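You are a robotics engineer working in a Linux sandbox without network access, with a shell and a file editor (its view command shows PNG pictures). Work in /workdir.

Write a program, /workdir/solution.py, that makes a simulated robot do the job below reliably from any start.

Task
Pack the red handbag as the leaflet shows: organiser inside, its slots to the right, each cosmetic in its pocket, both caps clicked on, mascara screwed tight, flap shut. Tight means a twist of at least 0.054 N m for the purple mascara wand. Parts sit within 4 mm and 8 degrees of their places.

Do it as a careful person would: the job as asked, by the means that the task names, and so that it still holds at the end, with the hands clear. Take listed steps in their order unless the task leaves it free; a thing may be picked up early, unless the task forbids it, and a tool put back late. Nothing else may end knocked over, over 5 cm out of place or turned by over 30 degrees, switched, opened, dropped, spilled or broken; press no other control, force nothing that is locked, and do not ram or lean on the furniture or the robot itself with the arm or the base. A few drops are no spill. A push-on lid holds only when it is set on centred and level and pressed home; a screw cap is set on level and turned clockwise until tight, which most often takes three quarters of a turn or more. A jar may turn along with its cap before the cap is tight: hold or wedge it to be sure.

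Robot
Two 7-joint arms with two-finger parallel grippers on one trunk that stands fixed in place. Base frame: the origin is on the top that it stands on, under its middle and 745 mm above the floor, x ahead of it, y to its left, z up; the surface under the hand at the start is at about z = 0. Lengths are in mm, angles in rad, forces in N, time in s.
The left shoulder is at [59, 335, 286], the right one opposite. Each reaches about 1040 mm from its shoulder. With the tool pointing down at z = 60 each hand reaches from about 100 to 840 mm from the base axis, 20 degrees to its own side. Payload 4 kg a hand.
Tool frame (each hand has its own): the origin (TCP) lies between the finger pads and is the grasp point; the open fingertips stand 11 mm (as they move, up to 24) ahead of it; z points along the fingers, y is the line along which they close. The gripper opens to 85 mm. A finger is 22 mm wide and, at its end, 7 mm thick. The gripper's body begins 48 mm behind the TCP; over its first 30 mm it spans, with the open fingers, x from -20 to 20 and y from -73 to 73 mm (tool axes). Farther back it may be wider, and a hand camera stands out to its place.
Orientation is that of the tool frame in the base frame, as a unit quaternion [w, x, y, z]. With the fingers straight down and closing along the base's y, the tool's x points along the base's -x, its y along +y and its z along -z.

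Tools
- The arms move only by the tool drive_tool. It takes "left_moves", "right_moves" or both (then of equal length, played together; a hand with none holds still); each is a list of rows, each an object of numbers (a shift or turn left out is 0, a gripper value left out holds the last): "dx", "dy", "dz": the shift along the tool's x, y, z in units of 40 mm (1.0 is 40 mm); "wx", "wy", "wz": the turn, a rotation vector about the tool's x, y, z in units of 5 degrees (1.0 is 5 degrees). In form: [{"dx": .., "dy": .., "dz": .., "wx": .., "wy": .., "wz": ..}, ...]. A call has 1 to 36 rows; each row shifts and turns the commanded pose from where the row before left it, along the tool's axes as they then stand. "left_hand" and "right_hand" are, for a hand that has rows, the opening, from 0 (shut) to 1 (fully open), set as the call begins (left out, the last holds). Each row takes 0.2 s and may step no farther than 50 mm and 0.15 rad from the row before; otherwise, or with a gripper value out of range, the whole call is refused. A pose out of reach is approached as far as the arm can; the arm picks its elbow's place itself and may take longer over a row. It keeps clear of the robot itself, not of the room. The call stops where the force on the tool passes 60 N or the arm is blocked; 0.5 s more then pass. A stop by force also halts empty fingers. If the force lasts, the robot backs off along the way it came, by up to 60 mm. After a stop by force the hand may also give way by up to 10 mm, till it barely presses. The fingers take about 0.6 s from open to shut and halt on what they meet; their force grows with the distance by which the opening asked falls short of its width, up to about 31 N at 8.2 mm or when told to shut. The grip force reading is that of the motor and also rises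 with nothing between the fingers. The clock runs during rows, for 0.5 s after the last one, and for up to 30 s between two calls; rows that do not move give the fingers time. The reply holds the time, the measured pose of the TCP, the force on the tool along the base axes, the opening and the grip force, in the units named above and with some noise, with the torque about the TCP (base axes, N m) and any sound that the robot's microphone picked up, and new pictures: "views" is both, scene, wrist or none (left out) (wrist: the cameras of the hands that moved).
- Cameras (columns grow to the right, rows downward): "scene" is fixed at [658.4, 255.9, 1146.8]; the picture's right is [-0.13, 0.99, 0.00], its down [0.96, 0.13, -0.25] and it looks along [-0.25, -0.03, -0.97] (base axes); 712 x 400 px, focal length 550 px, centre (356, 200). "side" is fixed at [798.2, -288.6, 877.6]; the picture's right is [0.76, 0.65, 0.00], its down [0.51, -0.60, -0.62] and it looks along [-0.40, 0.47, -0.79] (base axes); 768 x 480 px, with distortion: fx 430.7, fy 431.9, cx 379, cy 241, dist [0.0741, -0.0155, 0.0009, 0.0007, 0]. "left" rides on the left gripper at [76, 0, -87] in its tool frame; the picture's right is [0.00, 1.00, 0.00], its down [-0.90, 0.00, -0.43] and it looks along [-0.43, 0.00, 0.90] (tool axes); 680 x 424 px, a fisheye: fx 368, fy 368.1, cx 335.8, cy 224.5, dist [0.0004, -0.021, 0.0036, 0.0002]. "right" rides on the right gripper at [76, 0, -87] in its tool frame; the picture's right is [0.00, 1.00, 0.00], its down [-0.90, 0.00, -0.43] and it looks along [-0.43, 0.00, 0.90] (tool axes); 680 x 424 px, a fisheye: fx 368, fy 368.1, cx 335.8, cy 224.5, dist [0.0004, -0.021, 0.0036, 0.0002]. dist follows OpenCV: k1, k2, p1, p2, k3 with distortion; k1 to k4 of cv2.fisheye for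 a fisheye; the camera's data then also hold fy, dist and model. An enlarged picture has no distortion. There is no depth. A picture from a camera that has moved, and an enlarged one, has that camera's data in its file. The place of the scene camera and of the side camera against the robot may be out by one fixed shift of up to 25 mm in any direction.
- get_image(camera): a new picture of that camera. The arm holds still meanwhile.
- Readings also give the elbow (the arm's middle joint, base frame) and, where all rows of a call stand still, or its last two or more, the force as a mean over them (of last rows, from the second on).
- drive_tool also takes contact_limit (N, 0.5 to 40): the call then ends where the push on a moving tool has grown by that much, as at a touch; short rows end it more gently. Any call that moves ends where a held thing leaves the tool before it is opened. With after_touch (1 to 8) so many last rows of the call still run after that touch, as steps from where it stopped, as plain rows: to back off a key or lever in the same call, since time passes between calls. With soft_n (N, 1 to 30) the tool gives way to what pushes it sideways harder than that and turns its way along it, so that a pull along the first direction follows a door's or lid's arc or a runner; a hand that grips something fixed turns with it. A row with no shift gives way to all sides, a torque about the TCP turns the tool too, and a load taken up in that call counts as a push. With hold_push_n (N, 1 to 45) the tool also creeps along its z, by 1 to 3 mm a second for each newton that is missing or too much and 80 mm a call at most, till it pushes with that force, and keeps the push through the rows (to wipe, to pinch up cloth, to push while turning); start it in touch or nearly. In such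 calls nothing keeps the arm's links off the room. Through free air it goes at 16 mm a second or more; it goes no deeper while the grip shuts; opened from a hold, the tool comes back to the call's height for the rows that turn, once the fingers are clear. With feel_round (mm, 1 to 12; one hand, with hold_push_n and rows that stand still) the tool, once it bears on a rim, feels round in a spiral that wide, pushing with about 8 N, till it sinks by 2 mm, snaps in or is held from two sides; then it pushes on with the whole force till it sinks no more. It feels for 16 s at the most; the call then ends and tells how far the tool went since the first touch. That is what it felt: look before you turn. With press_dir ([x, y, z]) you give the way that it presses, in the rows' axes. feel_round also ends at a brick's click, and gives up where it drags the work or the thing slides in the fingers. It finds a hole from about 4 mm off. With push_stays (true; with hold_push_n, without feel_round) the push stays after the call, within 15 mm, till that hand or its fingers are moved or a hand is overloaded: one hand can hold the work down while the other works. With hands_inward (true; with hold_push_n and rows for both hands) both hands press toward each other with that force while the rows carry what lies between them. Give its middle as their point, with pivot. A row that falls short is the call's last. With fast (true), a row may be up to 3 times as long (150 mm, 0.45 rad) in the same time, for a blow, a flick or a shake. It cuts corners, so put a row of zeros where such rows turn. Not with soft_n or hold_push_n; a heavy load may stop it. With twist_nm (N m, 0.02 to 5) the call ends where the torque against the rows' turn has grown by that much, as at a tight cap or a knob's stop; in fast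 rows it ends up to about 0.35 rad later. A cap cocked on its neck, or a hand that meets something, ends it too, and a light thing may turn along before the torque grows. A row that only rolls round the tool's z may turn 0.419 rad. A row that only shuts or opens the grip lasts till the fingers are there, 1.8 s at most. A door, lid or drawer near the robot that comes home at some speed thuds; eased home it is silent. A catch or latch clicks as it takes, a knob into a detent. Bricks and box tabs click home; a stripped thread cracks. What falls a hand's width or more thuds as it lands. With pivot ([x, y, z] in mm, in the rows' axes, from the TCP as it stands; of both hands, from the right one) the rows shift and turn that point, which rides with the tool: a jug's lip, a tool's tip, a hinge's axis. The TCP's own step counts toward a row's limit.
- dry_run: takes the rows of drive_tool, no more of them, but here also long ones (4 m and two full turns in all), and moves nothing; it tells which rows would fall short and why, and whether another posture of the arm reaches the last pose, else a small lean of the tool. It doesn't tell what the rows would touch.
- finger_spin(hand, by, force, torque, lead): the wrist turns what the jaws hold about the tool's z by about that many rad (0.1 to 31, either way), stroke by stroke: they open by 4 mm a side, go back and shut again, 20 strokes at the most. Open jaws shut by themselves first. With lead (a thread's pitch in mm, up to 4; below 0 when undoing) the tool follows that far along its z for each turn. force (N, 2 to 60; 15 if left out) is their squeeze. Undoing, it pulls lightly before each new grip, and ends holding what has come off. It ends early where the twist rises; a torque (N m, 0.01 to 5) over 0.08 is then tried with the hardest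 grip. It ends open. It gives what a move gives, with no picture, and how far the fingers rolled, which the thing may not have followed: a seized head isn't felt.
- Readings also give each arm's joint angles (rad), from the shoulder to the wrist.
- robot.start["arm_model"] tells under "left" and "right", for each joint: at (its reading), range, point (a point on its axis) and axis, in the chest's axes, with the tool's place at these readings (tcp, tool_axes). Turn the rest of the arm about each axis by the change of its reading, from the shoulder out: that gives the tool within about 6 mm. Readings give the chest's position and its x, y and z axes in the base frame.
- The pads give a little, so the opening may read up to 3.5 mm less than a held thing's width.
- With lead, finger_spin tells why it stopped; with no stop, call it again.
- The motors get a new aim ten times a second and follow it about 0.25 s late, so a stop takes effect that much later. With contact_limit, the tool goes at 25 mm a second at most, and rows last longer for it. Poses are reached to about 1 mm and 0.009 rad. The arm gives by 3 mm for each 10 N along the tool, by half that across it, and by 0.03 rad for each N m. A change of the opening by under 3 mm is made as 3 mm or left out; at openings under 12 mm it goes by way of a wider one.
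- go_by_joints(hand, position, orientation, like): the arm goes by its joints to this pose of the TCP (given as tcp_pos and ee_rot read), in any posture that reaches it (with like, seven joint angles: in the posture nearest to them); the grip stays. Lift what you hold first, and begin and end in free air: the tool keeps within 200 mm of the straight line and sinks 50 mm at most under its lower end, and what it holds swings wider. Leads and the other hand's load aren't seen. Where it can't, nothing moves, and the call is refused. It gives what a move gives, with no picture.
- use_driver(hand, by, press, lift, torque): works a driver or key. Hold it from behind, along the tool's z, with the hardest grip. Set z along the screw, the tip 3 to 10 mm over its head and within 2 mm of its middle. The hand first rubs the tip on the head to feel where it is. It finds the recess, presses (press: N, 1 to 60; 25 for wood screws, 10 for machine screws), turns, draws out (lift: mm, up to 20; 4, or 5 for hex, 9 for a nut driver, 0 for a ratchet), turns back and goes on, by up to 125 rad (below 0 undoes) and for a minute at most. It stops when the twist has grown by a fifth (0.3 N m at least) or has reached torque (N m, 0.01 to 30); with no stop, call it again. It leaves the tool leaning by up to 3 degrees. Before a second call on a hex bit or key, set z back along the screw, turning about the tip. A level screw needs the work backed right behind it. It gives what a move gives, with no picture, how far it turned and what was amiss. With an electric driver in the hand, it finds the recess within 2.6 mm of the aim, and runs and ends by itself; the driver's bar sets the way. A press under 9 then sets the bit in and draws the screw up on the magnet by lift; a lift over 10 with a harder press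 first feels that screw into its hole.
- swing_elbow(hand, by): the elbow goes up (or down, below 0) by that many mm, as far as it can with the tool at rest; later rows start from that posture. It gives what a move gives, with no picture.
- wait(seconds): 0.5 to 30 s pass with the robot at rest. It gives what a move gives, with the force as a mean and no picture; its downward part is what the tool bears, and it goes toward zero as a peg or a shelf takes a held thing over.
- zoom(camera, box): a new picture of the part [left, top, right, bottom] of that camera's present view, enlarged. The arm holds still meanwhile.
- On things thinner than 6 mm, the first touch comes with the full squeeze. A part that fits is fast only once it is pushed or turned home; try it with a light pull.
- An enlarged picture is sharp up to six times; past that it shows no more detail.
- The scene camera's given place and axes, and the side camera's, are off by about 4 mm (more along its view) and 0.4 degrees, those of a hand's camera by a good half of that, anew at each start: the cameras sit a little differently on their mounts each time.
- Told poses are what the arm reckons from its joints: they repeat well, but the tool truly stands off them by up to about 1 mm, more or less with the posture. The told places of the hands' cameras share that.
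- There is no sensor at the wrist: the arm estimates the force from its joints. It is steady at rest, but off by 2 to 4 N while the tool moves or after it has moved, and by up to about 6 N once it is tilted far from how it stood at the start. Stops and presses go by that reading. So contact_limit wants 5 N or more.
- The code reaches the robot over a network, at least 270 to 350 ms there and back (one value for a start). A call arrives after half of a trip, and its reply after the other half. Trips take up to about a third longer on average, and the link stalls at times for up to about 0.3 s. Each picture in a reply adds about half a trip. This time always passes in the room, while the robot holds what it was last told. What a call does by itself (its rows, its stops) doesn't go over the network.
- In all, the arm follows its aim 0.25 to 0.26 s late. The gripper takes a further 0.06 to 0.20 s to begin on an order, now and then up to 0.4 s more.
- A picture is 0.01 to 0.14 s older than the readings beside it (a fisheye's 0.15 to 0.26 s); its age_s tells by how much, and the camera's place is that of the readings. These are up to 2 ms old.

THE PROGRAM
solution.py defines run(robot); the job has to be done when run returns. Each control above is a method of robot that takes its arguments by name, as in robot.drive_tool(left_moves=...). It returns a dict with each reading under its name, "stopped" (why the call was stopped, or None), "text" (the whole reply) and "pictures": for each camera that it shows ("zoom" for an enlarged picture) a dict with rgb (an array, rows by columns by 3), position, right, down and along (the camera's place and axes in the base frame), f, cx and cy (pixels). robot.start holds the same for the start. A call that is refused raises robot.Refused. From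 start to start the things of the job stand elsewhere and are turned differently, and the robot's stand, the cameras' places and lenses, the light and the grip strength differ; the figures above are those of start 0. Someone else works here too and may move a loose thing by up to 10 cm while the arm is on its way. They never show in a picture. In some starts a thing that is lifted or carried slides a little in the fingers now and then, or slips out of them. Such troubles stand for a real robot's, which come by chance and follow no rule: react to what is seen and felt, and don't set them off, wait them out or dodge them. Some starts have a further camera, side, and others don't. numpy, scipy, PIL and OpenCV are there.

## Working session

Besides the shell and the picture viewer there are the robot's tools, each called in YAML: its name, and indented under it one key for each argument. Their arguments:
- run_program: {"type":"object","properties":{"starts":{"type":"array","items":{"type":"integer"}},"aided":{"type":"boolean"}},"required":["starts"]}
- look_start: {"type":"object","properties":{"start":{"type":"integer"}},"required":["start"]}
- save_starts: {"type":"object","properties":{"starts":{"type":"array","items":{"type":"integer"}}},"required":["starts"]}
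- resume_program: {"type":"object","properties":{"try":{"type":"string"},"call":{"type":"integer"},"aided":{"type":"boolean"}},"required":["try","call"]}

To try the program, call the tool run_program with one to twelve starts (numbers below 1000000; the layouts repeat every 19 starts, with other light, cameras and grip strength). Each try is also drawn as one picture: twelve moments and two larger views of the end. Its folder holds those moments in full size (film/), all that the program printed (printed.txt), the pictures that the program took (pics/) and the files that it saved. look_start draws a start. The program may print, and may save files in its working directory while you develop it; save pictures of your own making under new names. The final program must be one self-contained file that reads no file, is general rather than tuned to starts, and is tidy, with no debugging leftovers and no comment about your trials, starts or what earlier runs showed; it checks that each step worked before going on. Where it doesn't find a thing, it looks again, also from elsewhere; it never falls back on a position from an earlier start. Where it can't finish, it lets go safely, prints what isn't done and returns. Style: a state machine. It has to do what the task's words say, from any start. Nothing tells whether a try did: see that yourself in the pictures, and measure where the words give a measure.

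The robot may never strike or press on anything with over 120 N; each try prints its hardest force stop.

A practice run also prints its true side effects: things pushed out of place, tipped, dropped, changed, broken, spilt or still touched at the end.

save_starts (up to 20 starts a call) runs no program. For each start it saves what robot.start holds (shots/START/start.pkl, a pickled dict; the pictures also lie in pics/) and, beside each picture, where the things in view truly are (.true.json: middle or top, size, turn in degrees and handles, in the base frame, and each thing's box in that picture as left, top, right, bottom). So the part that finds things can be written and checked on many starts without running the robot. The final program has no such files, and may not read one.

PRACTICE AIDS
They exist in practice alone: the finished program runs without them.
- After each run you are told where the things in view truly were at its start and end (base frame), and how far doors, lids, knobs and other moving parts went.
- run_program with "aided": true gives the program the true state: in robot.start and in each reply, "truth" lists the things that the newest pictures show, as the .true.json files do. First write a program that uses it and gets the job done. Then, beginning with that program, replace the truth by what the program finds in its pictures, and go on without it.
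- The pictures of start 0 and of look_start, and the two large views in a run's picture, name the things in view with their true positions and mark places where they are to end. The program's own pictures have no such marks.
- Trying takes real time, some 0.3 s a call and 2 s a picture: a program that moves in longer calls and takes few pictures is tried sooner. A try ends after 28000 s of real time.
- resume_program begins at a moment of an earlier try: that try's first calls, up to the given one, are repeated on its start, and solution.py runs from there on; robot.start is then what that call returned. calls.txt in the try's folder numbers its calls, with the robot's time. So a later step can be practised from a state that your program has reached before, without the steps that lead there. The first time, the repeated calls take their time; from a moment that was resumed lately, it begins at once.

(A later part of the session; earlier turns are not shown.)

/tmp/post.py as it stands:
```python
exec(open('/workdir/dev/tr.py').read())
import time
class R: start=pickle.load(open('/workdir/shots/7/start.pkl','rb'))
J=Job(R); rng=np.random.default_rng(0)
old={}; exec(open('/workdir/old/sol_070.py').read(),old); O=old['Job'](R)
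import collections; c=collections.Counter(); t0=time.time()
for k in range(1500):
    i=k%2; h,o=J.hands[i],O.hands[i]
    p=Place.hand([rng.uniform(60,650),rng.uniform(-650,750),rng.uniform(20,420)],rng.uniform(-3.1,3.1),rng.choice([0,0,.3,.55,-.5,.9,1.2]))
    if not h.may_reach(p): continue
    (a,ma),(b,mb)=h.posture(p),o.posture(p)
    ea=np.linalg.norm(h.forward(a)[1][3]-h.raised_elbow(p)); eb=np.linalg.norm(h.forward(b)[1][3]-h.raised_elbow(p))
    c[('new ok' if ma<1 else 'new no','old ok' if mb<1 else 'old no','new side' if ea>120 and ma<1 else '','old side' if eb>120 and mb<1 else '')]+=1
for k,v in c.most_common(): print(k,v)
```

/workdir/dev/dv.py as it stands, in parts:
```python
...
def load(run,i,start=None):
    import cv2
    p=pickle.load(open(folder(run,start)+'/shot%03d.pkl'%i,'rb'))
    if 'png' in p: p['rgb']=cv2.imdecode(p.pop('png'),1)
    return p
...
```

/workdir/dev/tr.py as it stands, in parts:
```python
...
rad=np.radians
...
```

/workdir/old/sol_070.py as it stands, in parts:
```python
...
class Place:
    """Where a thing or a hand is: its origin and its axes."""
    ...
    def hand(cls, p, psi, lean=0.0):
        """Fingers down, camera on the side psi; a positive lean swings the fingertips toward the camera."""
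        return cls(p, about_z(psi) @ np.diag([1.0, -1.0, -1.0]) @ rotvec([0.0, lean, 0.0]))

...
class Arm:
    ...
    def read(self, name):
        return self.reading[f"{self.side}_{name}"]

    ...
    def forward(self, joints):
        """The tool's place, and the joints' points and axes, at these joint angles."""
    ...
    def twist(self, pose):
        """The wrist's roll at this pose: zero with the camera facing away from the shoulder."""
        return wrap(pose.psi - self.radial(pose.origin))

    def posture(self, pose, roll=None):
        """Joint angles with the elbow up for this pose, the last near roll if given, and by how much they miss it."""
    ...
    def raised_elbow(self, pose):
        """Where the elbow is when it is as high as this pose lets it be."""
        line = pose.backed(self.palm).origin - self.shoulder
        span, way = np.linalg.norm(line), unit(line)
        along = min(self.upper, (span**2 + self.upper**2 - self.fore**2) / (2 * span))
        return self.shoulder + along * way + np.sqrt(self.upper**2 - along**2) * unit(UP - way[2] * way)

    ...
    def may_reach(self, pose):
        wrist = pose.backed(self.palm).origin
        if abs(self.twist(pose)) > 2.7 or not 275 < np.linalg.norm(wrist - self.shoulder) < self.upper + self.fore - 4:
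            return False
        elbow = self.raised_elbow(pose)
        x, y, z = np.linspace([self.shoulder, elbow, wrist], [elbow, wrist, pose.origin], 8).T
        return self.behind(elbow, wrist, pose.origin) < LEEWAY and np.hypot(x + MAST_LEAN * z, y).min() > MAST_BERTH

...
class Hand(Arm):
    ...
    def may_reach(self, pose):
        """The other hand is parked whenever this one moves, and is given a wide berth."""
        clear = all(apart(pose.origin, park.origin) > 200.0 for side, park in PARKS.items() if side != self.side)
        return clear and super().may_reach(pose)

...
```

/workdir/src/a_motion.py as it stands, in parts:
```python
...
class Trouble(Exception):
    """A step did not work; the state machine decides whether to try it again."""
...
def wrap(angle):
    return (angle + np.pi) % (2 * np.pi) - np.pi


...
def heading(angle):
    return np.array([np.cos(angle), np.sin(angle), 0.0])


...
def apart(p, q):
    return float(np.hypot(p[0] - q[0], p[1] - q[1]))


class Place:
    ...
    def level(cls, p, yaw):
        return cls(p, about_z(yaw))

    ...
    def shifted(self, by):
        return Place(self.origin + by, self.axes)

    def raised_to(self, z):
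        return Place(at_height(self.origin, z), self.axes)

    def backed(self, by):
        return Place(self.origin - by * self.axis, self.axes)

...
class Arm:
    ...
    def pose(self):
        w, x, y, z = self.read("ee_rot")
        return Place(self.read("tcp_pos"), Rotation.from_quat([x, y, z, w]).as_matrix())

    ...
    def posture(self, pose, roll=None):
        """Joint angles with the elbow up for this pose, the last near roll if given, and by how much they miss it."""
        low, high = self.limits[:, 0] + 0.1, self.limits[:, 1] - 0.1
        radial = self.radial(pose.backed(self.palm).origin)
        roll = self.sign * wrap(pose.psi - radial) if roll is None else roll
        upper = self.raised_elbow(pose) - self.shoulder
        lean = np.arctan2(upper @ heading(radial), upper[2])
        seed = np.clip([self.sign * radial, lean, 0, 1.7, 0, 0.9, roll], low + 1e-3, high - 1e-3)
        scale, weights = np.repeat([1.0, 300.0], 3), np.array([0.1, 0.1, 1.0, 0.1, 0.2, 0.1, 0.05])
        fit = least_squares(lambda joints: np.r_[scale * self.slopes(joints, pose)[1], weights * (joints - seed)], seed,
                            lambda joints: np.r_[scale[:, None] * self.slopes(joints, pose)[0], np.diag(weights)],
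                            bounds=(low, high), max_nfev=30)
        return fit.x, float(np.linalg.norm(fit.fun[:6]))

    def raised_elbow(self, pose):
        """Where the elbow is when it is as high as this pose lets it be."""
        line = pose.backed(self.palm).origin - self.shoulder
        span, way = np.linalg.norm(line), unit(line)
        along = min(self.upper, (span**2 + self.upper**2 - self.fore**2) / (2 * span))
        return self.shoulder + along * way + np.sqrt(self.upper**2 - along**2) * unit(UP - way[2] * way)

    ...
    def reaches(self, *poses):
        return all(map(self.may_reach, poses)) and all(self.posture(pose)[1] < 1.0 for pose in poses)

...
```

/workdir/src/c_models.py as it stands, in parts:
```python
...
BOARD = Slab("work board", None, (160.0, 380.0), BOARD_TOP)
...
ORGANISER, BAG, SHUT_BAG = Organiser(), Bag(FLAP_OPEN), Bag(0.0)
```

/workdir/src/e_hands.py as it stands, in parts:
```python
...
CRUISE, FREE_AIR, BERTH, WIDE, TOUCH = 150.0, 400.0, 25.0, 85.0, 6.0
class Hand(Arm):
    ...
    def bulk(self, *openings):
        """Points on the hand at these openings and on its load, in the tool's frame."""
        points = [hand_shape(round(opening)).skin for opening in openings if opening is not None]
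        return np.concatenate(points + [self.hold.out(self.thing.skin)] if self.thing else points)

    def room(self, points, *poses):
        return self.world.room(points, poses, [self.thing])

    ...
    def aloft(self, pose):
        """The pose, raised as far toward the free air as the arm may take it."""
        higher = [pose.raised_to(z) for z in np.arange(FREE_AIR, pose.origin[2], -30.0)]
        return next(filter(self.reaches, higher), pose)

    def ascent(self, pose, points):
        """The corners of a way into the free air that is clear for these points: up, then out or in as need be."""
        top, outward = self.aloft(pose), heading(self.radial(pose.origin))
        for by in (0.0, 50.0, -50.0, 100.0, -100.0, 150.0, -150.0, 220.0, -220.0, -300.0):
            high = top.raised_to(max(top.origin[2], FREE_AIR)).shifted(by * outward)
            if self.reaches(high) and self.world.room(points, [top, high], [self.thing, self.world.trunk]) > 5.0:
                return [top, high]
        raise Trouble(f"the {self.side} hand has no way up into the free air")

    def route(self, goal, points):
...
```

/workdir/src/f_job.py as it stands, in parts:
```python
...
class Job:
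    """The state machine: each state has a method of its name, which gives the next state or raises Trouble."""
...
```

```bash
cd /workdir; sed -i '1a import time' /tmp/post.py; time python3 /tmp/post.py; cat /tmp/res216.py; cat dev/tr.py; cat /tmp/hopsim.py
```

```text
('new ok', 'old ok', '', '') 650
('new no', 'old no', '', '') 23
('new ok', 'old ok', 'new side', 'old side') 13
('new ok', 'old ok', 'new side', '') 10
('new ok', 'old ok', '', 'old side') 5
exec(open('/workdir/dev/hooks.py').read())
def run(robot):
    robot=ROBOT[0]=Log(robot); now=robot.start
    robot.start=dict(pickle.load(open('/workdir/shots/7/start.pkl','rb')))
    J=Job(robot)
    r=robot.r.drive_tool(left_moves=[{}],views='scene'); robot.upd(r); robot.last=r
    for h in J.hands: h.reading=r; h.parked=h.side=='right'
    T=robot.truth; P=true_places(T)
    J.places[BAG]=P[BAG]; J.places[BOARD]=P[BAG]@Place([-10.,0,0]); J.packed=list(ORDER); J.place_organiser(P[ORGANISER])
    J.places[STAND]=J.places[BOARD]@Place(RESTS[STAND])
    l=dict(centre=[-5,634],yaw=74); J.places[LEAFLET]=Place.level([*l['centre'][:2],0],rad(l['yaw']-90))@Place([120.,0,0])
    J.face(P[BAG]); J.calibrated=True; J.thing=None
    oc=Arm.call
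    def call(self,name,**k):
        oc(self,name,**k)
        r=robot.r.get_image(camera='scene'); robot.upd(r); T=robot.truth
        print(name[:6],self.read('tcp_pos'),self.read('joint angles'),self.read('elbow'),'F',self.read('contact_force'),self.reading['stopped'],'| bag',T['red handbag']['centre'],T['red handbag']['tilt'],'org',T['beige organiser']['centre'])
    Arm.call=call
    print('bag',T['red handbag']['centre'],'org',T['beige organiser']['centre'],J.hand.read('joint angles'),J.hand.read('tcp_pos'))
    print([(h.side,p[0].origin.round()) for h,p in J.flap_ways()])
    try: J.shut()
    except Trouble as e: print(e)
import sys; sys.path.insert(0,'/workdir/dev')
from dv import *
exec(source(*globals().get('PARTS','abcdef')))
rad=np.radians
NAMES={LIPSTICK:'gold lipstick',MASCARA:'purple mascara',PERFUME:'teal perfume spray',SERUM:'orange serum bottle',LIPSTICK_CAP:'gold lipstick cap',PERFUME_CAP:'teal perfume cap',WAND:'purple mascara wand',CARTON:'pink highlighter carton',COMPACT:'black blusher compact',ORGANISER:'beige organiser',BAG:'red handbag',BOARD:'white work board',STAND:'steel wand stand'}
def true_places(T):
    P={}
    for th,n in NAMES.items():
        t=T.get(n)
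        if t and t['tilt']<30: P[th]=Place.level([*t['centre'][:2],0 if th is BAG else t['foot_top_z'][0]],rad(t['yaw']-90))
    return P
def tool_of(p):
    r=p['reading']; c=p['cam']; w,x,y,z=r[c+'_ee_rot']
    return Place(r[c+'_tcp_pos'],Rotation.from_quat([x,y,z,w]).as_matrix())
def view_of(p,cam): return View(p,cam,[(hand_shape(round(p['reading'][p['cam']+'_opening']),False),tool_of(p))])
def show(th,pl): return 'None' if pl is None else '%s %s %s'%(th.name,pl.out(th.middle).round(1),('LY %.0f'%np.degrees(bearing(pl.axis)) if lying(pl) else round(np.degrees(pl.yaw),1)))
def states(run,start=None):
    out=[]
    with open(folder(run,start)+'/states.pkl','rb') as f:
        while True:
            try: out.append(pickle.load(f))
            except EOFError: return out
ALL={t.name:t for t in [*NAMES,LEAFLET]}
def world_of(d):
    W=World([np.array([59,335,286.]),np.array([59,-335,286.])])
    for n,(o,a) in d['places'].items():
        if n in ALL: W.places[ALL[n]]=Place(o,a)
    return W
def cam_of(d,p):
    c=Camera(p); c.mount,c.grey,c.balanced,_=d['cams'][p['cam']]; return c
exec(open('/workdir/dev/tr.py').read())
class R: start=pickle.load(open('/workdir/shots/7/start.pkl','rb'))
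J=Job(R); h=J.hands[0]; W=J.world
print(h.limits.T, h.palm,h.upper,h.fore)
bag=W.places[BAG]=Place.level([355,301,0],rad(-2)); print('flap top',bag.out(BAG.skin)[:,2].max())
a=np.array([2.655, 0.307, 2.813, 2.22, -0.183, 0.972, 0.291]); b=np.array([-0.998, 0.658, -2.332, 2.169, 0.457, 1.471, -1.457])
def sim(a,b):
    for t in np.linspace(0,1,15):
        p,pts,_=h.forward(a+(b-a)*t); s=p.out(hand_shape(85).skin)
        print('%.2f'%t,p.origin.round(),p.axis.round(2),'low',s[:,2].min().round(),'room',round(BAG.distance(bag.within(s)).min()),'elbow',pts[3].round())
sim(a,b)
g=h.forward(b)[0]; print(h.posture(g)); sim(a,h.posture(g)[0])
real	0m17.013s
user	0m17.124s
sys	0m0.064s
```

```bash
cd /workdir; cat > /tmp/post2.py <<'E'
exec(open('/workdir/dev/tr.py').read())
class R: start=pickle.load(open('/workdir/shots/7/start.pkl','rb'))
J=Job(R); rng=np.random.default_rng(0)
old={}; exec(open('/workdir/old/sol_070.py').read(),old); O=old['Job'](R)
np.set_printoptions(precision=2,suppress=True,linewidth=200)
print(J.hands[0].limits.T, J.hands[0].upper,J.hands[0].fore,J.hands[0].palm)
for k in range(1500):
    i=k%2; h,o=J.hands[i],O.hands[i]
    xyz=[rng.uniform(60,650),rng.uniform(-650,750),rng.uniform(20,420)]; psi=rng.uniform(-3.1,3.1); lean=rng.choice([0,0,.3,.55,-.5,.9,1.2])
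    p=Place.hand(xyz,psi,lean)
    if not h.may_reach(p): continue
    (a,ma),(b,mb)=h.posture(p),o.posture(p)
    ea=np.linalg.norm(h.forward(a)[1][3]-h.raised_elbow(p)); eb=np.linalg.norm(h.forward(b)[1][3]-h.raised_elbow(p))
    if ma<1 and max(ea,eb)>120: print(h.side,np.round(xyz),'tw %.1f'%h.twist(p),lean,'new %.0f'%ea,a,'old %.0f'%eb,b)
E
python3 /tmp/post2.py; sed -n 278,316p src/f_job.py
```

```text
[[-3.05 -2.2  -3.05  0.03 -3.05 -2.04 -3.05]
 [ 3.05  2.2   3.05  2.53  3.05  2.04  3.05]] 420.84075372995903 314.45861412910915 309.50012924068386
left [300. 624.  37.] tw 1.1 0.9 new 143 [ 0.21  1.    0.58  2.19  0.97  0.47 -2.77] old 139 [ 0.2   0.99  0.57  2.19  0.99  0.48 -2.78]
right [ 217. -641.  308.] tw 2.2 1.2 new 141 [-1.91  0.93 -0.78  1.3  -0.29  1.92  2.2 ] old 177 [-1.97  1.01 -0.97  1.3  -0.21  1.89  2.08]
right [178. 136. 259.] tw 0.9 1.2 new 99 [ 0.29  0.63 -0.55  2.06 -1.27  0.94  2.51] old 131 [ 0.19  0.68 -0.7   2.05 -1.21  0.84  2.47]
left [335. 512. 230.] tw 2.3 1.2 new 132 [ 0.21  0.98  0.72  1.44  0.22  1.8  -2.34] old 116 [ 0.18  0.95  0.64  1.44  0.25  1.81 -2.39]
right [233. -11.  38.] tw 0.8 0.55 new 183 [ 0.07  0.86 -0.79  2.38 -0.43 -0.1   1.75] old 180 [ 0.07  0.86 -0.78  2.38 -0.34 -0.09  1.65]
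left [583. 585. 240.] tw 0.8 1.2 new 135 [ 0.52  0.78  0.72  1.89  1.3   0.69 -2.42] old 66 [ 0.3   0.7   0.38  1.88  1.44  0.91 -2.48]
left [424. 660.  45.] tw -0.4 1.2 new 377 [-2.02  1.69 -1.02  2.34  0.26 -0.67  1.55] old 346 [-1.97  1.61 -0.94  2.34  0.39 -0.71  1.38]
right [ 112. -223.  277.] tw -2.6 0.0 new 134 [ 0.46 -0.5  -0.3   2.27 -0.15  1.36 -2.13] old 28 [ 1.01 -0.46 -0.05  2.27 -0.02  1.32 -2.48]
right [ 294. -125.  226.] tw -2.4 1.2 new 127 [ 1.46  0.97  0.69  1.46  0.17  1.84 -2.4 ] old 115 [ 1.43  0.96  0.63  1.45  0.2   1.85 -2.44]
left [ 619. -139.  191.] tw -0.6 1.2 new 178 [-0.08  1.09 -0.83  1.55 -1.43  0.34  2.5 ] old 48 [ 0.24  0.91 -0.22  1.57 -1.74  0.77  2.48]
left [491. 132.  30.] tw -0.5 1.2 new 383 [-0.93  1.73 -1.    2.33  0.28 -0.56  1.63] old 310 [-0.81  1.56 -0.82  2.33  0.61 -0.68  1.19]
left [ 94. 317. 405.] tw 1.5 0.3 new 257 [ 0.59 -0.65 -0.29  1.93  0.13  1.9  -1.76] old 250 [ 0.61 -0.64 -0.28  1.93  0.13  1.9  -1.78]
right [ 196. -536.  401.] tw 1.8 1.2 new 89 [-2.14  0.46 -0.63  1.72 -0.57  1.92  2.34] old 160 [-2.36  0.6  -1.03  1.71 -0.48  1.8   2.13]
left [129. 443. 229.] tw -0.3 0.0 new 123 [-1.78 -0.42 -0.44  2.39 -0.19  1.14  0.79] old 301 [-2.59  0.7  -2.35  2.38  0.49  1.33 -0.69]
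left [545. 124.  40.] tw -0.4 1.2 new 360 [-0.79  1.63 -1.    2.25  0.32 -0.66  1.41] old 259 [-0.62  1.41 -0.74  2.25  0.63 -0.83  0.92]
right [ 116. -445.  248.] tw 0.0 0.0 new 206 [-2.25 -0.55 -0.54  2.33 -0.28  1.3   0.73] old 105 [-1.78 -0.44 -0.36  2.34 -0.16  1.22  0.39]
left [544. 566. 155.] tw 0.7 1.2 new 349 [ 0.87  1.35  1.32  2.12  1.24 -0.05 -2.74] old 42 [ 0.24  0.82  0.21  2.1   1.75  0.99 -2.93]
right [  77. -270.  256.] tw -1.2 0.3 new 272 [ 1.33 -0.67 -0.4   2.4   0.05  1.36 -1.54] old 109 [ 2.01 -0.55 -0.21  2.41  0.15  1.42 -2.1 ]
left [365. 142. 334.] tw 2.0 1.2 new 145 [ 1.56  0.83  0.9   1.45  0.41  1.77 -2.08] old 68 [ 1.34  0.72  0.46  1.44  0.57  1.88 -2.31]
left [298. 241. 325.] tw -2.1 1.2 new 168 [-0.77  0.78 -0.94  1.68 -0.3   1.76  2.23] old 147 [-0.72  0.74 -0.84  1.68 -0.33  1.78  2.3 ]
right [485. 159.  66.] tw -0.5 0.9 new 206 [ 1.66  1.09  0.88  1.87  0.12 -0.2  -1.15] old 167 [ 1.58  1.03  0.74  1.87 -0.42 -0.23 -0.54]
left [ 96. 230. 289.] tw -2.6 0.0 new 4 [ 1.21 -0.5  -0.    2.25 -0.    1.39  2.66] old 347 [-0.34  0.77 -2.59  2.24  0.37  1.59  1.49]
left [282. 296. 396.] tw 2.1 1.2 new 124 [ 1.36  0.54  0.92  1.71  0.44  1.94 -2.27] old 124 [ 1.36  0.54  0.92  1.71  0.44  1.94 -2.27]
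right [412. -29.  21.] tw -0.7 1.2 new 378 [ 2.19  1.7   1.09  2.24  0.19 -0.16 -2.12] old 374 [ 2.18  1.69  1.08  2.24  0.1  -0.16 -2.03]
left [326. 251. 120.] tw -0.2 0.0 new 130 [-0.49  0.44 -1.01  2.29  0.6   0.7  -0.43] old 71 [-0.25  0.33 -0.66  2.29  0.35  0.61 -0.15]
left [150. 630. 390.] tw -2.1 1.2 new 203 [-2.33  0.9  -1.18  1.38 -0.28  1.89  1.9 ] old 212 [-2.34  0.92 -1.22  1.38 -0.26  1.88  1.87]
right [ 160. -117.  281.] tw 0.0 0.0 new 57 [ 0.3  -0.17 -0.69  2.06 -0.11  1.22  0.22] old 177 [-0.44  0.44 -2.01  2.05  0.41  1.31 -0.56]
right [ 438. -294.  348.] tw 1.9 1.2 new 98 [-0.74  0.78 -0.58  1.35 -0.55  1.86  2.19] old 134 [-0.83  0.84 -0.78  1.35 -0.46  1.8   2.09]
        self.places[thing] = seat
        if thing is not ORGANISER:
            hand.travel(hand.cleared(Place.hand(at_height(seat.origin, 215.0), seat.yaw + thing.holds[0][1]), WIDE), WIDE)
            view = hand.zoom(self.outline(ORGANISER), self.outline(thing))
            self.confirm(view, ORGANISER)
            self.places[thing] = seat = self.seat(thing)
            if self.world.borne_out([view], thing, seat, 1.5) < 0.45:
                self.gauge()
                self.touch_top(thing, most=2.0)
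                hand.withdraw()
            self.packed.append(thing)
        return State.CENTRE if thing in (ORGANISER, WAND, SERUM) else State.CHOOSE

    # ------------------------------------------------------------ states that handle

    def grasp(self):
        """Take up the thing that is due or, if no hand can get at it, one that is in the way."""
        thing = self.thing = self.due()
        place = self.places[thing]
        if isinstance(thing, Slab) and upright(place) and np.cos(place.yaw - self.places[BAG].yaw) < 0:
            self.places[thing] = place @ ABOUT_TURN
        plan = self.plan = self.planner.plan(thing, self.places[thing])
        if plan is None and self.failed is State.GRASP:
            plan = self.plan = self.planner.unblock(thing, self.packed)
            if plan is None:
                return State.SWEEP
        if plan is None:
            raise Trouble(f"no hand can get at the {thing.name}")
        thing = self.thing = plan.thing
        hand = self.use(plan.hand)
        hand.travel(plan.pose.backed(Planner.HOVER), plan.opening)
        view = hand.zoom(self.outline(thing), margin=25)
        self.confirm(view, thing, 0.5 if thing is ORGANISER else 0.2)
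        correction = self.places[thing] @ plan.source.inverse()
        pose = correction @ plan.pose
        hand.move(pose.backed(30.0), step=5.0, contact_limit=2.5 * TOUCH)
        if hand.feel(pose) > 2.5:
            raise Trouble(f"the fingers met something on their way to the {thing.name}")
        hand.take(thing, plan.width)
```

```bash
cd /workdir; cp -r src /tmp/src_before_seed; python3 - <<'E'
p='src/a_motion.py'; s=open(p).read()
old=s[s.index("        radial = self.radial(pose.backed(self.palm).origin)\n"):s.index("        scale, weights = np.repeat([1.0, 300.0], 3)")]
new='''        elbow, wrist = self.raised_elbow(pose), pose.backed(self.palm).origin
        radial, links = self.radial(wrist), np.array([elbow - self.shoulder, wrist - elbow, pose.axis])
        roll = self.sign * wrap(pose.psi - radial) if roll is None else roll
        bends = wrap(np.diff(np.arctan2(links @ heading(radial), links[:, 2]), prepend=0.0))
        seed = np.clip([self.sign * radial, bends[0], 0, bends[1], 0, bends[2], roll], low + 1e-3, high - 1e-3)
'''
s=s.replace(old,new)
s=s.replace("along = min(self.upper, (span**2 + self.upper**2 - self.fore**2) / (2 * span))","along = min(self.upper, (span**2 + self.upper**2 - self.fore**2) / (2 * span))")
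open(p,'w').write(s)
E
sed -i 's/range(1500)/range(4000)/' /tmp/post.py; time python3 /tmp/post.py; python3 /tmp/post2.py | head -40
```

```text
('new ok', 'old ok', '', '') 1721
('new no', 'old no', '', '') 69
('new ok', 'old ok', '', 'old side') 41
('new ok', 'old ok', 'new side', 'old side') 16
('new ok', 'old ok', 'new side', '') 12
('new no', 'old ok', '', 'old side') 1
[[-3.05 -2.2  -3.05  0.03 -3.05 -2.04 -3.05]
 [ 3.05  2.2   3.05  2.53  3.05  2.04  3.05]] 420.84075372995903 314.45861412910915 309.50012924068386
left [300. 624.  37.] tw 1.1 0.9 new 78 [ 0.03  0.94  0.34  2.19  1.17  0.66 -2.95] old 139 [ 0.2   0.99  0.57  2.19  0.99  0.48 -2.78]
right [ 217. -641.  308.] tw 2.2 1.2 new 121 [-1.86  0.9  -0.67  1.3  -0.34  1.94  2.27] old 177 [-1.97  1.01 -0.97  1.3  -0.21  1.89  2.08]
right [178. 136. 259.] tw 0.9 1.2 new 24 [ 0.58  0.56 -0.13  2.07 -1.38  1.17  2.58] old 131 [ 0.19  0.68 -0.7   2.05 -1.21  0.84  2.47]
right [233. -11.  38.] tw 0.8 0.55 new 109 [ 0.26  0.75 -0.5   2.39  1.18 -0.22  0.12] old 180 [ 0.07  0.86 -0.78  2.38 -0.34 -0.09  1.65]
left [583. 585. 240.] tw 0.8 1.2 new 120 [ 0.48  0.76  0.65  1.89  1.33  0.74 -2.43] old 66 [ 0.3   0.7   0.38  1.88  1.44  0.91 -2.48]
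left [424. 660.  45.] tw -0.4 1.2 new 37 [-1.31  1.19 -0.09  2.36  0.87 -1.38  0.39] old 346 [-1.97  1.61 -0.94  2.34  0.39 -0.71  1.38]
left [491. 132.  30.] tw -0.5 1.2 new 31 [-0.19  1.23 -0.06  2.35  0.97 -1.38  0.43] old 310 [-0.81  1.56 -0.82  2.33  0.61 -0.68  1.19]
left [ 94. 317. 405.] tw 1.5 0.3 new 165 [ 0.98 -0.59 -0.22  1.93  0.14  1.94 -2.09] old 250 [ 0.61 -0.64 -0.28  1.93  0.13  1.9  -1.78]
right [ 196. -536.  401.] tw 1.8 1.2 new 76 [-2.08  0.44 -0.54  1.72 -0.58  1.94  2.38] old 160 [-2.36  0.6  -1.03  1.71 -0.48  1.8   2.13]
left [129. 443. 229.] tw -0.3 0.0 new 3 [-1.03 -0.36  0.    2.4   0.    1.1   0.36] old 301 [-2.59  0.7  -2.35  2.38  0.49  1.33 -0.69]
left [545. 124.  40.] tw -0.4 1.2 new 32 [-0.1   1.17 -0.07  2.27  0.83 -1.34  0.28] old 259 [-0.62  1.41 -0.74  2.25  0.63 -0.83  0.92]
left [298. 241. 325.] tw -2.1 1.2 new 25 [-0.31  0.58 -0.14  1.7  -0.48  1.94  2.67] old 147 [-0.72  0.74 -0.84  1.68 -0.33  1.78  2.3 ]
right [485. 159.  66.] tw -0.5 0.9 new 24 [ 1.2   0.9   0.13  1.86 -1.04 -0.57  0.36] old 167 [ 1.58  1.03  0.74  1.87 -0.42 -0.23 -0.54]
left [ 96. 230. 289.] tw -2.6 0.0 new 4 [ 1.21 -0.5   0.    2.25  0.    1.39  2.66] old 347 [-0.34  0.77 -2.59  2.24  0.37  1.59  1.49]
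left [282. 296. 396.] tw 2.1 1.2 new 124 [ 1.36  0.54  0.92  1.71  0.44  1.94 -2.27] old 124 [ 1.36  0.54  0.92  1.71  0.44  1.94 -2.27]
right [412. -29.  21.] tw -0.7 1.2 new 56 [ 1.52  1.22  0.2   2.22 -1.28 -1.08 -0.35] old 374 [ 2.18  1.69  1.08  2.24  0.1  -0.16 -2.03]
left [150. 630. 390.] tw -2.1 1.2 new 159 [-2.27  0.8  -0.96  1.38 -0.38  1.94  2.05] old 212 [-2.34  0.92 -1.22  1.38 -0.26  1.88  1.87]
right [ 160. -117.  281.] tw 0.0 0.0 new 1 [ 1.13 -0.14  0.    2.08 -0.    1.2   0.03] old 177 [-0.44  0.44 -2.01  2.05  0.41  1.31 -0.56]
right [ 438. -294.  348.] tw 1.9 1.2 new 52 [-0.6   0.72 -0.3   1.36 -0.65  1.94  2.32] old 134 [-0.83  0.84 -0.78  1.35 -0.46  1.8   2.09]
real	0m38.425s
user	0m38.602s
sys	0m0.024s
```

```bash
cd /workdir; sed -i 's/range(1500)/range(4000)/; s/if ma<1 and max(ea,eb)>120/if (ma<1 and ea>120 and eb<=120) or (ma<1)!=(mb<1)/' /tmp/post2.py; python3 /tmp/post2.py
cat > /tmp/asc.py <<'E'
exec(open('/workdir/dev/tr.py').read())
class R: start=pickle.load(open('/workdir/shots/7/start.pkl','rb'))
J=Job(R); rng=np.random.default_rng(1); W=J.world
bag=W.places[BAG]=Place.level([355,301,0],rad(-2)); W.places[BOARD]=bag@Place([-10.,0,0])
import collections; c=collections.Counter()
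for k in range(1200):
    h=J.hands[k%2]
    xyz=[rng.uniform(60,750),rng.uniform(-750,850),rng.uniform(180,420)]; psi=rng.uniform(-3.1,3.1); lean=rng.choice([0,0,.3,.55,-.5,.8,-.8,.95])
    p=Place.hand(xyz,psi,lean)
    if not h.reaches(p) or h.room(h.bulk(85),p)<10: continue
    try: a=h.ascent(p,h.bulk(85)); c['ok',round(apart(a[0].origin,a[1].origin))]+=1
    except Trouble: c['none']+=1; print(h.side,np.round(xyz),'tw %.1f'%h.twist(p),lean,'dist %.0f'%apart(p.origin,h.shoulder))
print(c)
E
python3 /tmp/asc.py
```

```text
[[-3.05 -2.2  -3.05  0.03 -3.05 -2.04 -3.05]
 [ 3.05  2.2   3.05  2.53  3.05  2.04  3.05]] 420.84075372995903 314.45861412910915 309.50012924068386
left [583. 585. 240.] tw 0.8 1.2 new 120 [ 0.48  0.76  0.65  1.89  1.33  0.74 -2.43] old 66 [ 0.3   0.7   0.38  1.88  1.44  0.91 -2.48]
left [345. -30. 196.] tw -0.6 0.9 new 234 [-0.41  0.78 -1.21  2.28  1.   -0.04  0.05] old 22 [ 0.29  0.41 -0.14  2.3  -1.64  0.72  2.58]
right [240. 118. 236.] tw -0.5 0.9 new 169 [ 2.5   0.51  1.26  2.31 -0.87 -0.1   0.16] old 4 [ 1.57  0.28 -0.    2.28  1.72  0.64 -2.37]
left [327. 567. 100.] tw -1.2 1.2 new 135 [-1.9   1.05 -0.49  2.1  -0.86  0.88  2.82] old 108 [-1.83  1.02 -0.39  2.1  -0.92  0.95  2.89]
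right [ 566. -284.  396.] tw -0.3 1.2 new 158 [-1.4  -0.35 -1.49  2.21 -0.84 -0.21  0.38] old 1 [ 0.47  0.02 -0.    2.23  1.84  0.68 -2.21]
right [ 563. -516.  233.] tw 0.8 1.2 new 205 [-1.52  0.89 -0.94  2.01 -1.26  0.51  2.51] old 115 [-1.3   0.73 -0.57  2.02 -1.45  0.8   2.61]
left [383.  96.  43.] tw 2.3 -0.5 new 147 [-0.21  0.78 -0.68  2.27 -0.18  0.01 -1.77] old 43 [ 0.13  0.66 -0.2   2.29 -1.56  0.34 -0.44]
left [500. 325. 344.] tw -0.5 1.2 new 358 [ 1.42 -0.94  1.26  2.42 -1.13 -0.2   2.  ] old 3 [-0.66  0.1  -0.04  2.39 -1.68  1.01  2.43]
left [401.  88. 121.] tw 1.0 1.2 new 172 [ 1.86  1.03  0.7   2.18  1.12  0.66 -2.84] old 111 [ 1.71  0.95  0.47  2.18  1.24  0.85 -2.95]
right [ 217. -237.   55.] tw 1.4 1.2 new 128 [-0.93  1.18 -0.4   2.23 -0.35  0.84  2.86] old 105 [-0.87  1.15 -0.32  2.24 -0.43  0.87  2.95]
right [386. 271. 224.] tw 0.8 1.2 new 178 [ 0.2   1.05 -0.87  1.51 -0.88  0.55  2.05] old 104 [ 0.37  0.93 -0.52  1.52 -1.23  0.76  2.24]
right [571.  35.  55.] tw 0.9 1.2 new 161 [-0.22  1.3  -0.65  1.53 -1.02  0.7   2.5 ] old 110 [-0.11  1.23 -0.44  1.53 -1.23  0.85  2.6 ]
right [ 149. -328.  418.] tw 1.0 1.2 new 144 [-2.95  0.34 -1.5   2.15 -0.41  1.94  2.41] old 286 [-2.95  0.69 -1.84  2.15 -0.43  1.74  1.95]
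left [434.  45. 230.] tw 0.3 -0.5 dist 474
right [328. -75. 255.] tw 0.2 -0.5 dist 369
left [ 81. 527. 359.] tw -0.2 -0.5 dist 193
left [234. 562. 227.] tw -0.1 -0.8 dist 286
Counter({('ok', 0): 360, ('ok', 50): 43, ('ok', 100): 20, ('ok', 300): 5, 'none': 4, ('ok', 150): 4, ('ok', 220): 3})
```

```bash
cd /workdir; grep -n "def room" -A14 src/d_world.py; python3 - <<'E'
p='src/e_hands.py'; s=open(p).read()
old=s[s.index("        top, outward = self.aloft(pose), heading(self.radial(pose.origin))\n"):s.index("        raise Trouble(f\"the {self.side} hand has no way up into the free air\")")]
new='''        top, outward = self.aloft(pose), heading(self.radial(pose.origin))
        high = top.raised_to(max(top.origin[2], FREE_AIR))
        for end, by in product((high, Place.hand(high.origin, high.psi)), (0, 50, -50, 100, -100, 150, -150, 220, -220, -300)):
            way = [top, end.shifted(by * outward)]
            if self.reaches(way[1]) and self.world.room(points, way, [self.thing, self.world.trunk]) > 5.0:
                return way
'''
s=s.replace(old,new).replace("up, then out or in as need be.","up, then out, in or upright as need be.")
open(p,'w').write(s)
p='src/a_motion.py'; s=open(p).read()
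s=s.replace("0, bends[1], 0, bends[2], roll]","0, bends[1], 0, max(bends[2], 0.7), roll]")
open(p,'w').write(s)
E
python3 /tmp/asc.py; python3 /tmp/post.py; python3 /tmp/post2.py
```

```text
129:    def room(self, points, corners, without=(), enough=30.0):
130-        """The least of these, the table counted in, for points that ride along straight lines through the corners."""
131-        for pose in [*corners[:1], *between(corners, 14.0)]:
132-            moved = pose.out(points)
133-            enough = min(moved[:, 2].min(), *self.clearances(moved, without, enough))
134-            if enough < 0.0:
135-                break
136-        return enough
137-
138-    def depth(self, eye, rays, without=(), screens=()):
139-        """How far along each ray the nearest thing is, and its colour."""
140-        nearest, colours = np.full(len(rays), np.inf), np.full(len(rays), None)
141-        for thing, place in [*self.others(without), *screens]:
142-            line = place.out(thing.middle) - eye
143-            near = np.flatnonzero(line @ line - (rays @ line) ** 2 < thing.radius**2)
Counter({('ok', 0): 364, ('ok', 50): 43, ('ok', 100): 20, ('ok', 300): 5, ('ok', 150): 4, ('ok', 220): 3})
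('new ok', 'old ok', '', '') 1718
('new no', 'old no', '', '') 69
('new ok', 'old ok', 'new side', 'old side') 29
('new ok', 'old ok', '', 'old side') 28
('new ok', 'old ok', 'new side', '') 15
('new no', 'old ok', '', 'old side') 1
[[-3.05 -2.2  -3.05  0.03 -3.05 -2.04 -3.05]
 [ 3.05  2.2   3.05  2.53  3.05  2.04  3.05]] 420.84075372995903 314.45861412910915 309.50012924068386
right [111. 342. 336.] tw 0.4 1.2 new 249 [ 0.5   0.88 -1.3   1.84 -0.66 -0.23  1.49] old 47 [ 1.02  0.49 -0.32  1.86 -2.05  0.51  2.48]
left [583. 585. 240.] tw 0.8 1.2 new 132 [ 0.51  0.78  0.71  1.89  1.3   0.7  -2.42] old 66 [ 0.3   0.7   0.38  1.88  1.44  0.91 -2.48]
left [ 619. -139.  191.] tw -0.6 1.2 new 186 [-0.09  1.11 -0.86  1.55 -1.4   0.31  2.48] old 48 [ 0.24  0.91 -0.22  1.57 -1.74  0.77  2.48]
left [544. 566. 155.] tw 0.7 1.2 new 345 [ 0.87  1.34  1.31  2.12  1.11 -0.04 -2.6 ] old 42 [ 0.24  0.82  0.21  2.1   1.75  0.99 -2.93]
left [ 142. -191.  244.] tw -0.7 1.2 new 139 [ 0.36  0.72 -0.71  2.09 -1.52  0.69  2.66] old 78 [ 0.56  0.63 -0.42  2.09 -1.58  0.88  2.66]
right [ 535. -600.  196.] tw 0.4 1.2 new 218 [-1.56  0.93 -0.92  2.29  0.51 -0.63  0.56] old 17 [-0.84  0.66  0.12  2.32 -2.23  1.15  2.95]
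right [ 536. -639.  233.] tw 0.6 1.2 new 341 [-1.82  1.21 -1.38  2.05 -0.78 -0.09  2.07] old 86 [-1.36  0.67 -0.43  2.07 -1.78  0.8   2.75]
right [412. 120. 145.] tw 0.6 0.9 new 235 [-0.1   0.97 -1.04  2.01 -0.52 -0.08  1.59] old 88 [ 0.25  0.71 -0.44  2.02 -1.79  0.45  2.68]
left [345. -30. 196.] tw -0.6 0.9 new 257 [-0.43  0.84 -1.28  2.28 -1.07 -0.05  2.13] old 22 [ 0.29  0.41 -0.14  2.3  -1.64  0.72  2.58]
left [487. 537. 415.] tw -0.2 1.2 new 237 [ 0.85 -0.57  1.02  2.34 -1.07 -0.35  1.45] old 1 [-0.75 -0.15 -0.01  2.31 -1.94  0.47  2.16]
left [327. 567. 100.] tw -1.2 1.2 new 135 [-1.9   1.05 -0.49  2.1  -0.86  0.88  2.82] old 108 [-1.83  1.02 -0.39  2.1  -0.92  0.95  2.89]
right [ 563. -516.  233.] tw 0.8 1.2 new 156 [-1.41  0.79 -0.75  2.01 -1.38  0.67  2.58] old 115 [-1.3   0.73 -0.57  2.02 -1.45  0.8   2.61]
right [224. 318.  72.] tw 0.3 1.2 new 124 [ 0.8   1.12 -0.44  1.96  0.48 -0.91  0.33] old 116 [ 0.82  1.12 -0.41  1.96  0.49 -0.92  0.3 ]
left [401.  88. 121.] tw 1.0 1.2 new 187 [ 1.89  1.05  0.75  2.18  1.08  0.62 -2.8 ] old 111 [ 1.71  0.95  0.47  2.18  1.24  0.85 -2.95]
right [ 217. -237.   55.] tw 1.4 1.2 new 128 [-0.93  1.18 -0.4   2.23 -0.35  0.84  2.86] old 105 [-0.87  1.15 -0.32  2.24 -0.43  0.87  2.95]
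right [ 149. -328.  418.] tw 1.0 1.2 new 144 [-2.95  0.34 -1.5   2.15 -0.41  1.94  2.41] old 286 [-2.95  0.69 -1.84  2.15 -0.43  1.74  1.95]
```

```bash
cd /workdir; sed -i 's/0, bends\[1\], 0, max(bends\[2\], 0.7), roll\]/0, bends[1], 0, bends[2], roll]/' src/a_motion.py; cat dev/build.py; cp /tmp/res216.py solution.py
```

```text
import sys; sys.path.insert(0,'/workdir/dev')
from dv import source
open('/workdir/solution.py','w').write(source())
```

resume_program:
  try: "070_start216"
  call: 393
  aided: true

```text
start 216: the program ran to its end; ended at 805 s after 19 calls; force stops 0; side effects: none; picture: runs/074_start216/film.png
truly, at the start (base frame, mm): red handbag middle [355.0, 301.0, 80.0], turned 88.0 degrees; beige organiser middle [239.0, 47.0, 72.0], turned 88.0 degrees; gold lipstick middle [516.0, 202.0, 36.0], turned 77.0 degrees; purple mascara middle [359.0, 41.0, 41.0], turned 88.0 degrees; teal perfume spray middle [362.0, 110.0, 50.0], turned 88.0 degrees; orange serum bottle middle [423.0, 498.0, 69.0], turned 88.0 degrees; pink highlighter carton middle [314.0, 523.0, 46.0], turned 88.0 degrees; black blusher compact middle [317.0, 603.0, 40.0], turned 88.0 degrees; gold lipstick cap middle [467.0, -111.0, 10.0], turned -64.0 degrees; purple mascara wand middle [439.0, 37.0, 70.0], turned 88.0 degrees; teal perfume cap middle [442.0, 107.0, 35.0], turned 88.0 degrees; steel wand stand middle [439.0, 37.0, 49.0], turned 88.0 degrees; red handbag flap middle [245.0, 305.0, 163.0], turned to 172.0 degrees (shut 0.0, open 172.0)
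truly, at the end (base frame, mm): red handbag middle [355.0, 301.0, 80.0], turned 88.0 degrees; beige organiser middle [356.0, 301.0, 78.0], turned 88.0 degrees; gold lipstick middle [352.0, 205.0, 71.0], turned 76.0 degrees; purple mascara middle [354.0, 238.0, 66.0], turned 129.0 degrees; teal perfume spray middle [354.0, 270.0, 75.0], turned 88.0 degrees; orange serum bottle middle [357.0, 335.0, 82.0], turned 87.0 degrees; pink highlighter carton middle [359.0, 370.0, 71.0], turned 87.0 degrees; black blusher compact middle [360.0, 403.0, 65.0], turned 87.0 degrees; gold lipstick cap middle [352.0, 205.0, 90.0], turned -59.0 degrees; purple mascara wand middle [354.0, 238.0, 91.0], turned 116.0 degrees; teal perfume cap middle [354.0, 270.0, 108.0], turned 72.0 degrees; red handbag flap middle [376.0, 300.0, 126.0], turned to -0.0 degrees (shut 0.0, open 172.0); white work board middle [345.0, 301.0, 11.0], turned 88.0 degrees; steel wand stand middle [440.0, 37.0, 49.0], turned 88.0 degrees
truly, parts that move: red handbag flap turns from 0 (shut) to 172 (open) degrees: 172 at the start, -0 to 172 on the way, -0 at the end
bag [355.0, 301.0, 80.0] org [356.0, 301.0, 78.0] [2.464, 0.302, 2.662, 2.292, -0.258, 0.892, 0.38] [321.1, 304.0, 250.4]
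[('left', array([199., 236., 284.])), ('left', array([198., 216., 284.])), ('right', array([200., 261., 284.])), ('right', array([199., 236., 284.])), ('right', array([198., 216., 284.]))]
swing_ [321.1, 304.0, 250.4] [2.709, 0.262, 2.829, 2.286, -0.162, 0.864, 0.255] [-33.1, 267.0, 692.2] F [-0.6, 0.8, 0.4] None | bag [355.0, 301.0, 80.0] 0 org [356.0, 301.0, 78.0]
drive_ [369.9, 297.8, 399.2] [2.402, 0.274, 2.613, 1.777, -0.204, 1.36, 0.272] [-15.0, 238.2, 690.1] F [-2.2, -0.5, 0.3] None | bag [355.0, 301.0, 80.0] 0 org [356.0, 301.0, 78.0]
go_by_ [239.5, 207.3, 399.7] [0.59, -0.232, 0.0, 1.759, -0.002, 1.614, -0.553] [-17.0, 388.1, 695.2] F [-1.7, -0.8, 1.0] None | bag [355.0, 301.0, 80.0] 0 org [356.0, 301.0, 78.0]
drive_ [199.3, 236.6, 284.5] [0.564, -0.323, -0.017, 2.187, -0.002, 1.278, -0.55] [-50.0, 406.0, 685.0] F [-1.6, 1.3, 1.5] None | bag [355.0, 301.0, 80.0] 0 org [356.0, 301.0, 78.0]
drive_ [197.8, 237.2, 248.4] [0.56, -0.281, -0.014, 2.286, -0.007, 1.143, -0.534] [-36.1, 396.8, 690.1] F [-0.7, 0.2, 2.3] None | bag [355.0, 301.0, 80.0] 0 org [356.0, 301.0, 78.0]
drive_ [199.2, 235.1, 193.5] [0.552, -0.187, -0.03, 2.431, -0.009, 0.892, -0.546] [-4.0, 375.9, 698.9] F [-0.6, 1.3, 2.1] None | bag [355.0, 301.0, 80.0] 0 org [356.0, 301.0, 78.0]
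drive_ [322.1, 231.8, 269.0] [0.468, -0.019, 0.106, 2.009, 0.007, 1.154, -0.326] [56.1, 338.0, 707.0] F [-1.7, -0.3, 2.2] None | bag [355.0, 301.0, 80.0] 0 org [356.0, 301.0, 78.0]
drive_ [384.8, 229.0, 244.0] [0.422, 0.148, 0.138, 1.915, -0.017, 1.08, -0.239] [120.1, 308.7, 701.9] F [-2.0, -0.9, 1.6] None | bag [355.0, 301.0, 80.0] 0 org [356.0, 301.0, 78.0]
drive_ [384.9, 230.0, 399.5] [0.417, 0.059, 0.133, 1.503, -0.007, 1.583, -0.246] [85.1, 324.9, 706.1] F [-0.9, -0.7, 0.3] None | bag [355.0, 301.0, 80.0] 0 org [356.0, 301.0, 78.0]
```

```bash
cd /workdir; python3 dev/build.py; python3 -m py_compile solution.py && awk 'length>130' solution.py | wc -l; wc -l solution.py; python3 -m pyflakes solution.py 2>&1 | head; grep -n "#" solution.py | grep -v "^.*# ---" ; cp solution.py old/sol_075.py; cp -r src old/src_075; cat /tmp/ends/chk.py; head -c 900 /tmp/ends/069.txt
```

```text
0
2111 solution.py
python3.13: No module named pyflakes
135:# The room behind the robot is not seen. So far behind its shoulder a joint may rest, may pass, and may ever come.
137:# How the mast in the robot's middle leans back, and how far the arm has to stay from it.
330:# Against the grey of the board: hue and how far it may stray (degrees), range of saturation, range of value.
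336:# By how much each colour exceeds its surroundings in red, green and blue.
519:# The bag's frame has x toward its front and y toward the right end of the leaflet's drawings.
658:# The room that is left to the leaflet, which leans back on its stand; the origin is the middle of its front edge.
663:# The board's own places for the things, in its frame.
1057:                if thing.colour == "black" and not home:  # The shadow behind another thing looks like a part of it.
1180:        except Refusal:  # An upper arm that has rolled over can only be righted where it stands upright.
1504:# Points in the board's frame from over which the board and the table round it can be seen.
1508:# The twists to tighten the wand to, stroke by stroke, in N m: 0.054 and a margin for the reading. The push holds its tube.
1867:        if abs(hand.pose.axis[2]) > 0.9:  # Leaning fingers hide the organiser.
import sys,numpy as np
Y=[0,-96,-64,-31,33,69,101,-96,-64,-31]; Z=[78,71,66,75,82,71,65,90.3,91,108.3]
for l in open(sys.argv[1]):
    p=[list(map(float,x.split())) for x in l.split('|')]; s,bx,by,b=p[0]
    def off(x,y,a,first): 
        u=np.array([np.cos(np.radians(a)),np.sin(np.radians(a))])
        return [np.linalg.norm([*(np.array(q[:2])-[x,y]-yy*u),q[2]-z]) for q,yy,z in zip(p[1:],Y,Z)][first:]
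    ob=off(bx,by,b,0); oo=off(*p[1][:2],p[1][3],1)
    print(int(s),'organiser in bag %.1f mm, parts vs organiser max %.1f, vs bag max %.1f, turn max %.0f'%(ob[0],max(oo),max(ob),max(abs((q[3]-b+90)%180-90) for q in p[1:] if len(q)>3)))
199 313 305 89 | 315 305 78 89 | 313 208 71 | 314 241 66 | 315 273 75 | 316 338 82 | 316 374 71 89 | 317 405 65 89 | 313 208 90 | 314 241 91 | 315 273 108
201 338 303 86 | 338 303 78 86 | 331 207 71 | 334 239 66 | 336 273 75 | 341 337 82 | 343 372 71 86 | 345 404 65 86 | 331 207 90 | 334 239 91 | 336 273 108
202 360 290 90 | 360 290 78 90 | 360 193 71 | 360 226 66 | 360 258 75 | 360 323 82 | 361 359 71 90 | 360 391 65 89 | 360 193 90 | 360 226 91 | 360 258 108
203 361 290 90 | 361 290 78 90 | 360 195 71 | 361 227 66 | 361 259 75 | 361 324 82 | 362 360 71 90 | 361 391 65 90 | 360 195 90 | 361 227 91 | 361 259 108
204 376 329 89 | 376 328 78 89 | 375 232 71 | 376 264 66 | 375 298 75 | 377 361 82 | 377 396 71 90 | 377 429 65 89 | 375 232 90 | 376 264 91 | 375 298 108
205 315 306 92 | 316 306 78 92 | 320 210 71 | 319 243 66 | 318 275 75 | 316 339 82 | 315 375 71 92 | 313 407 65 91 | 320 210 
```

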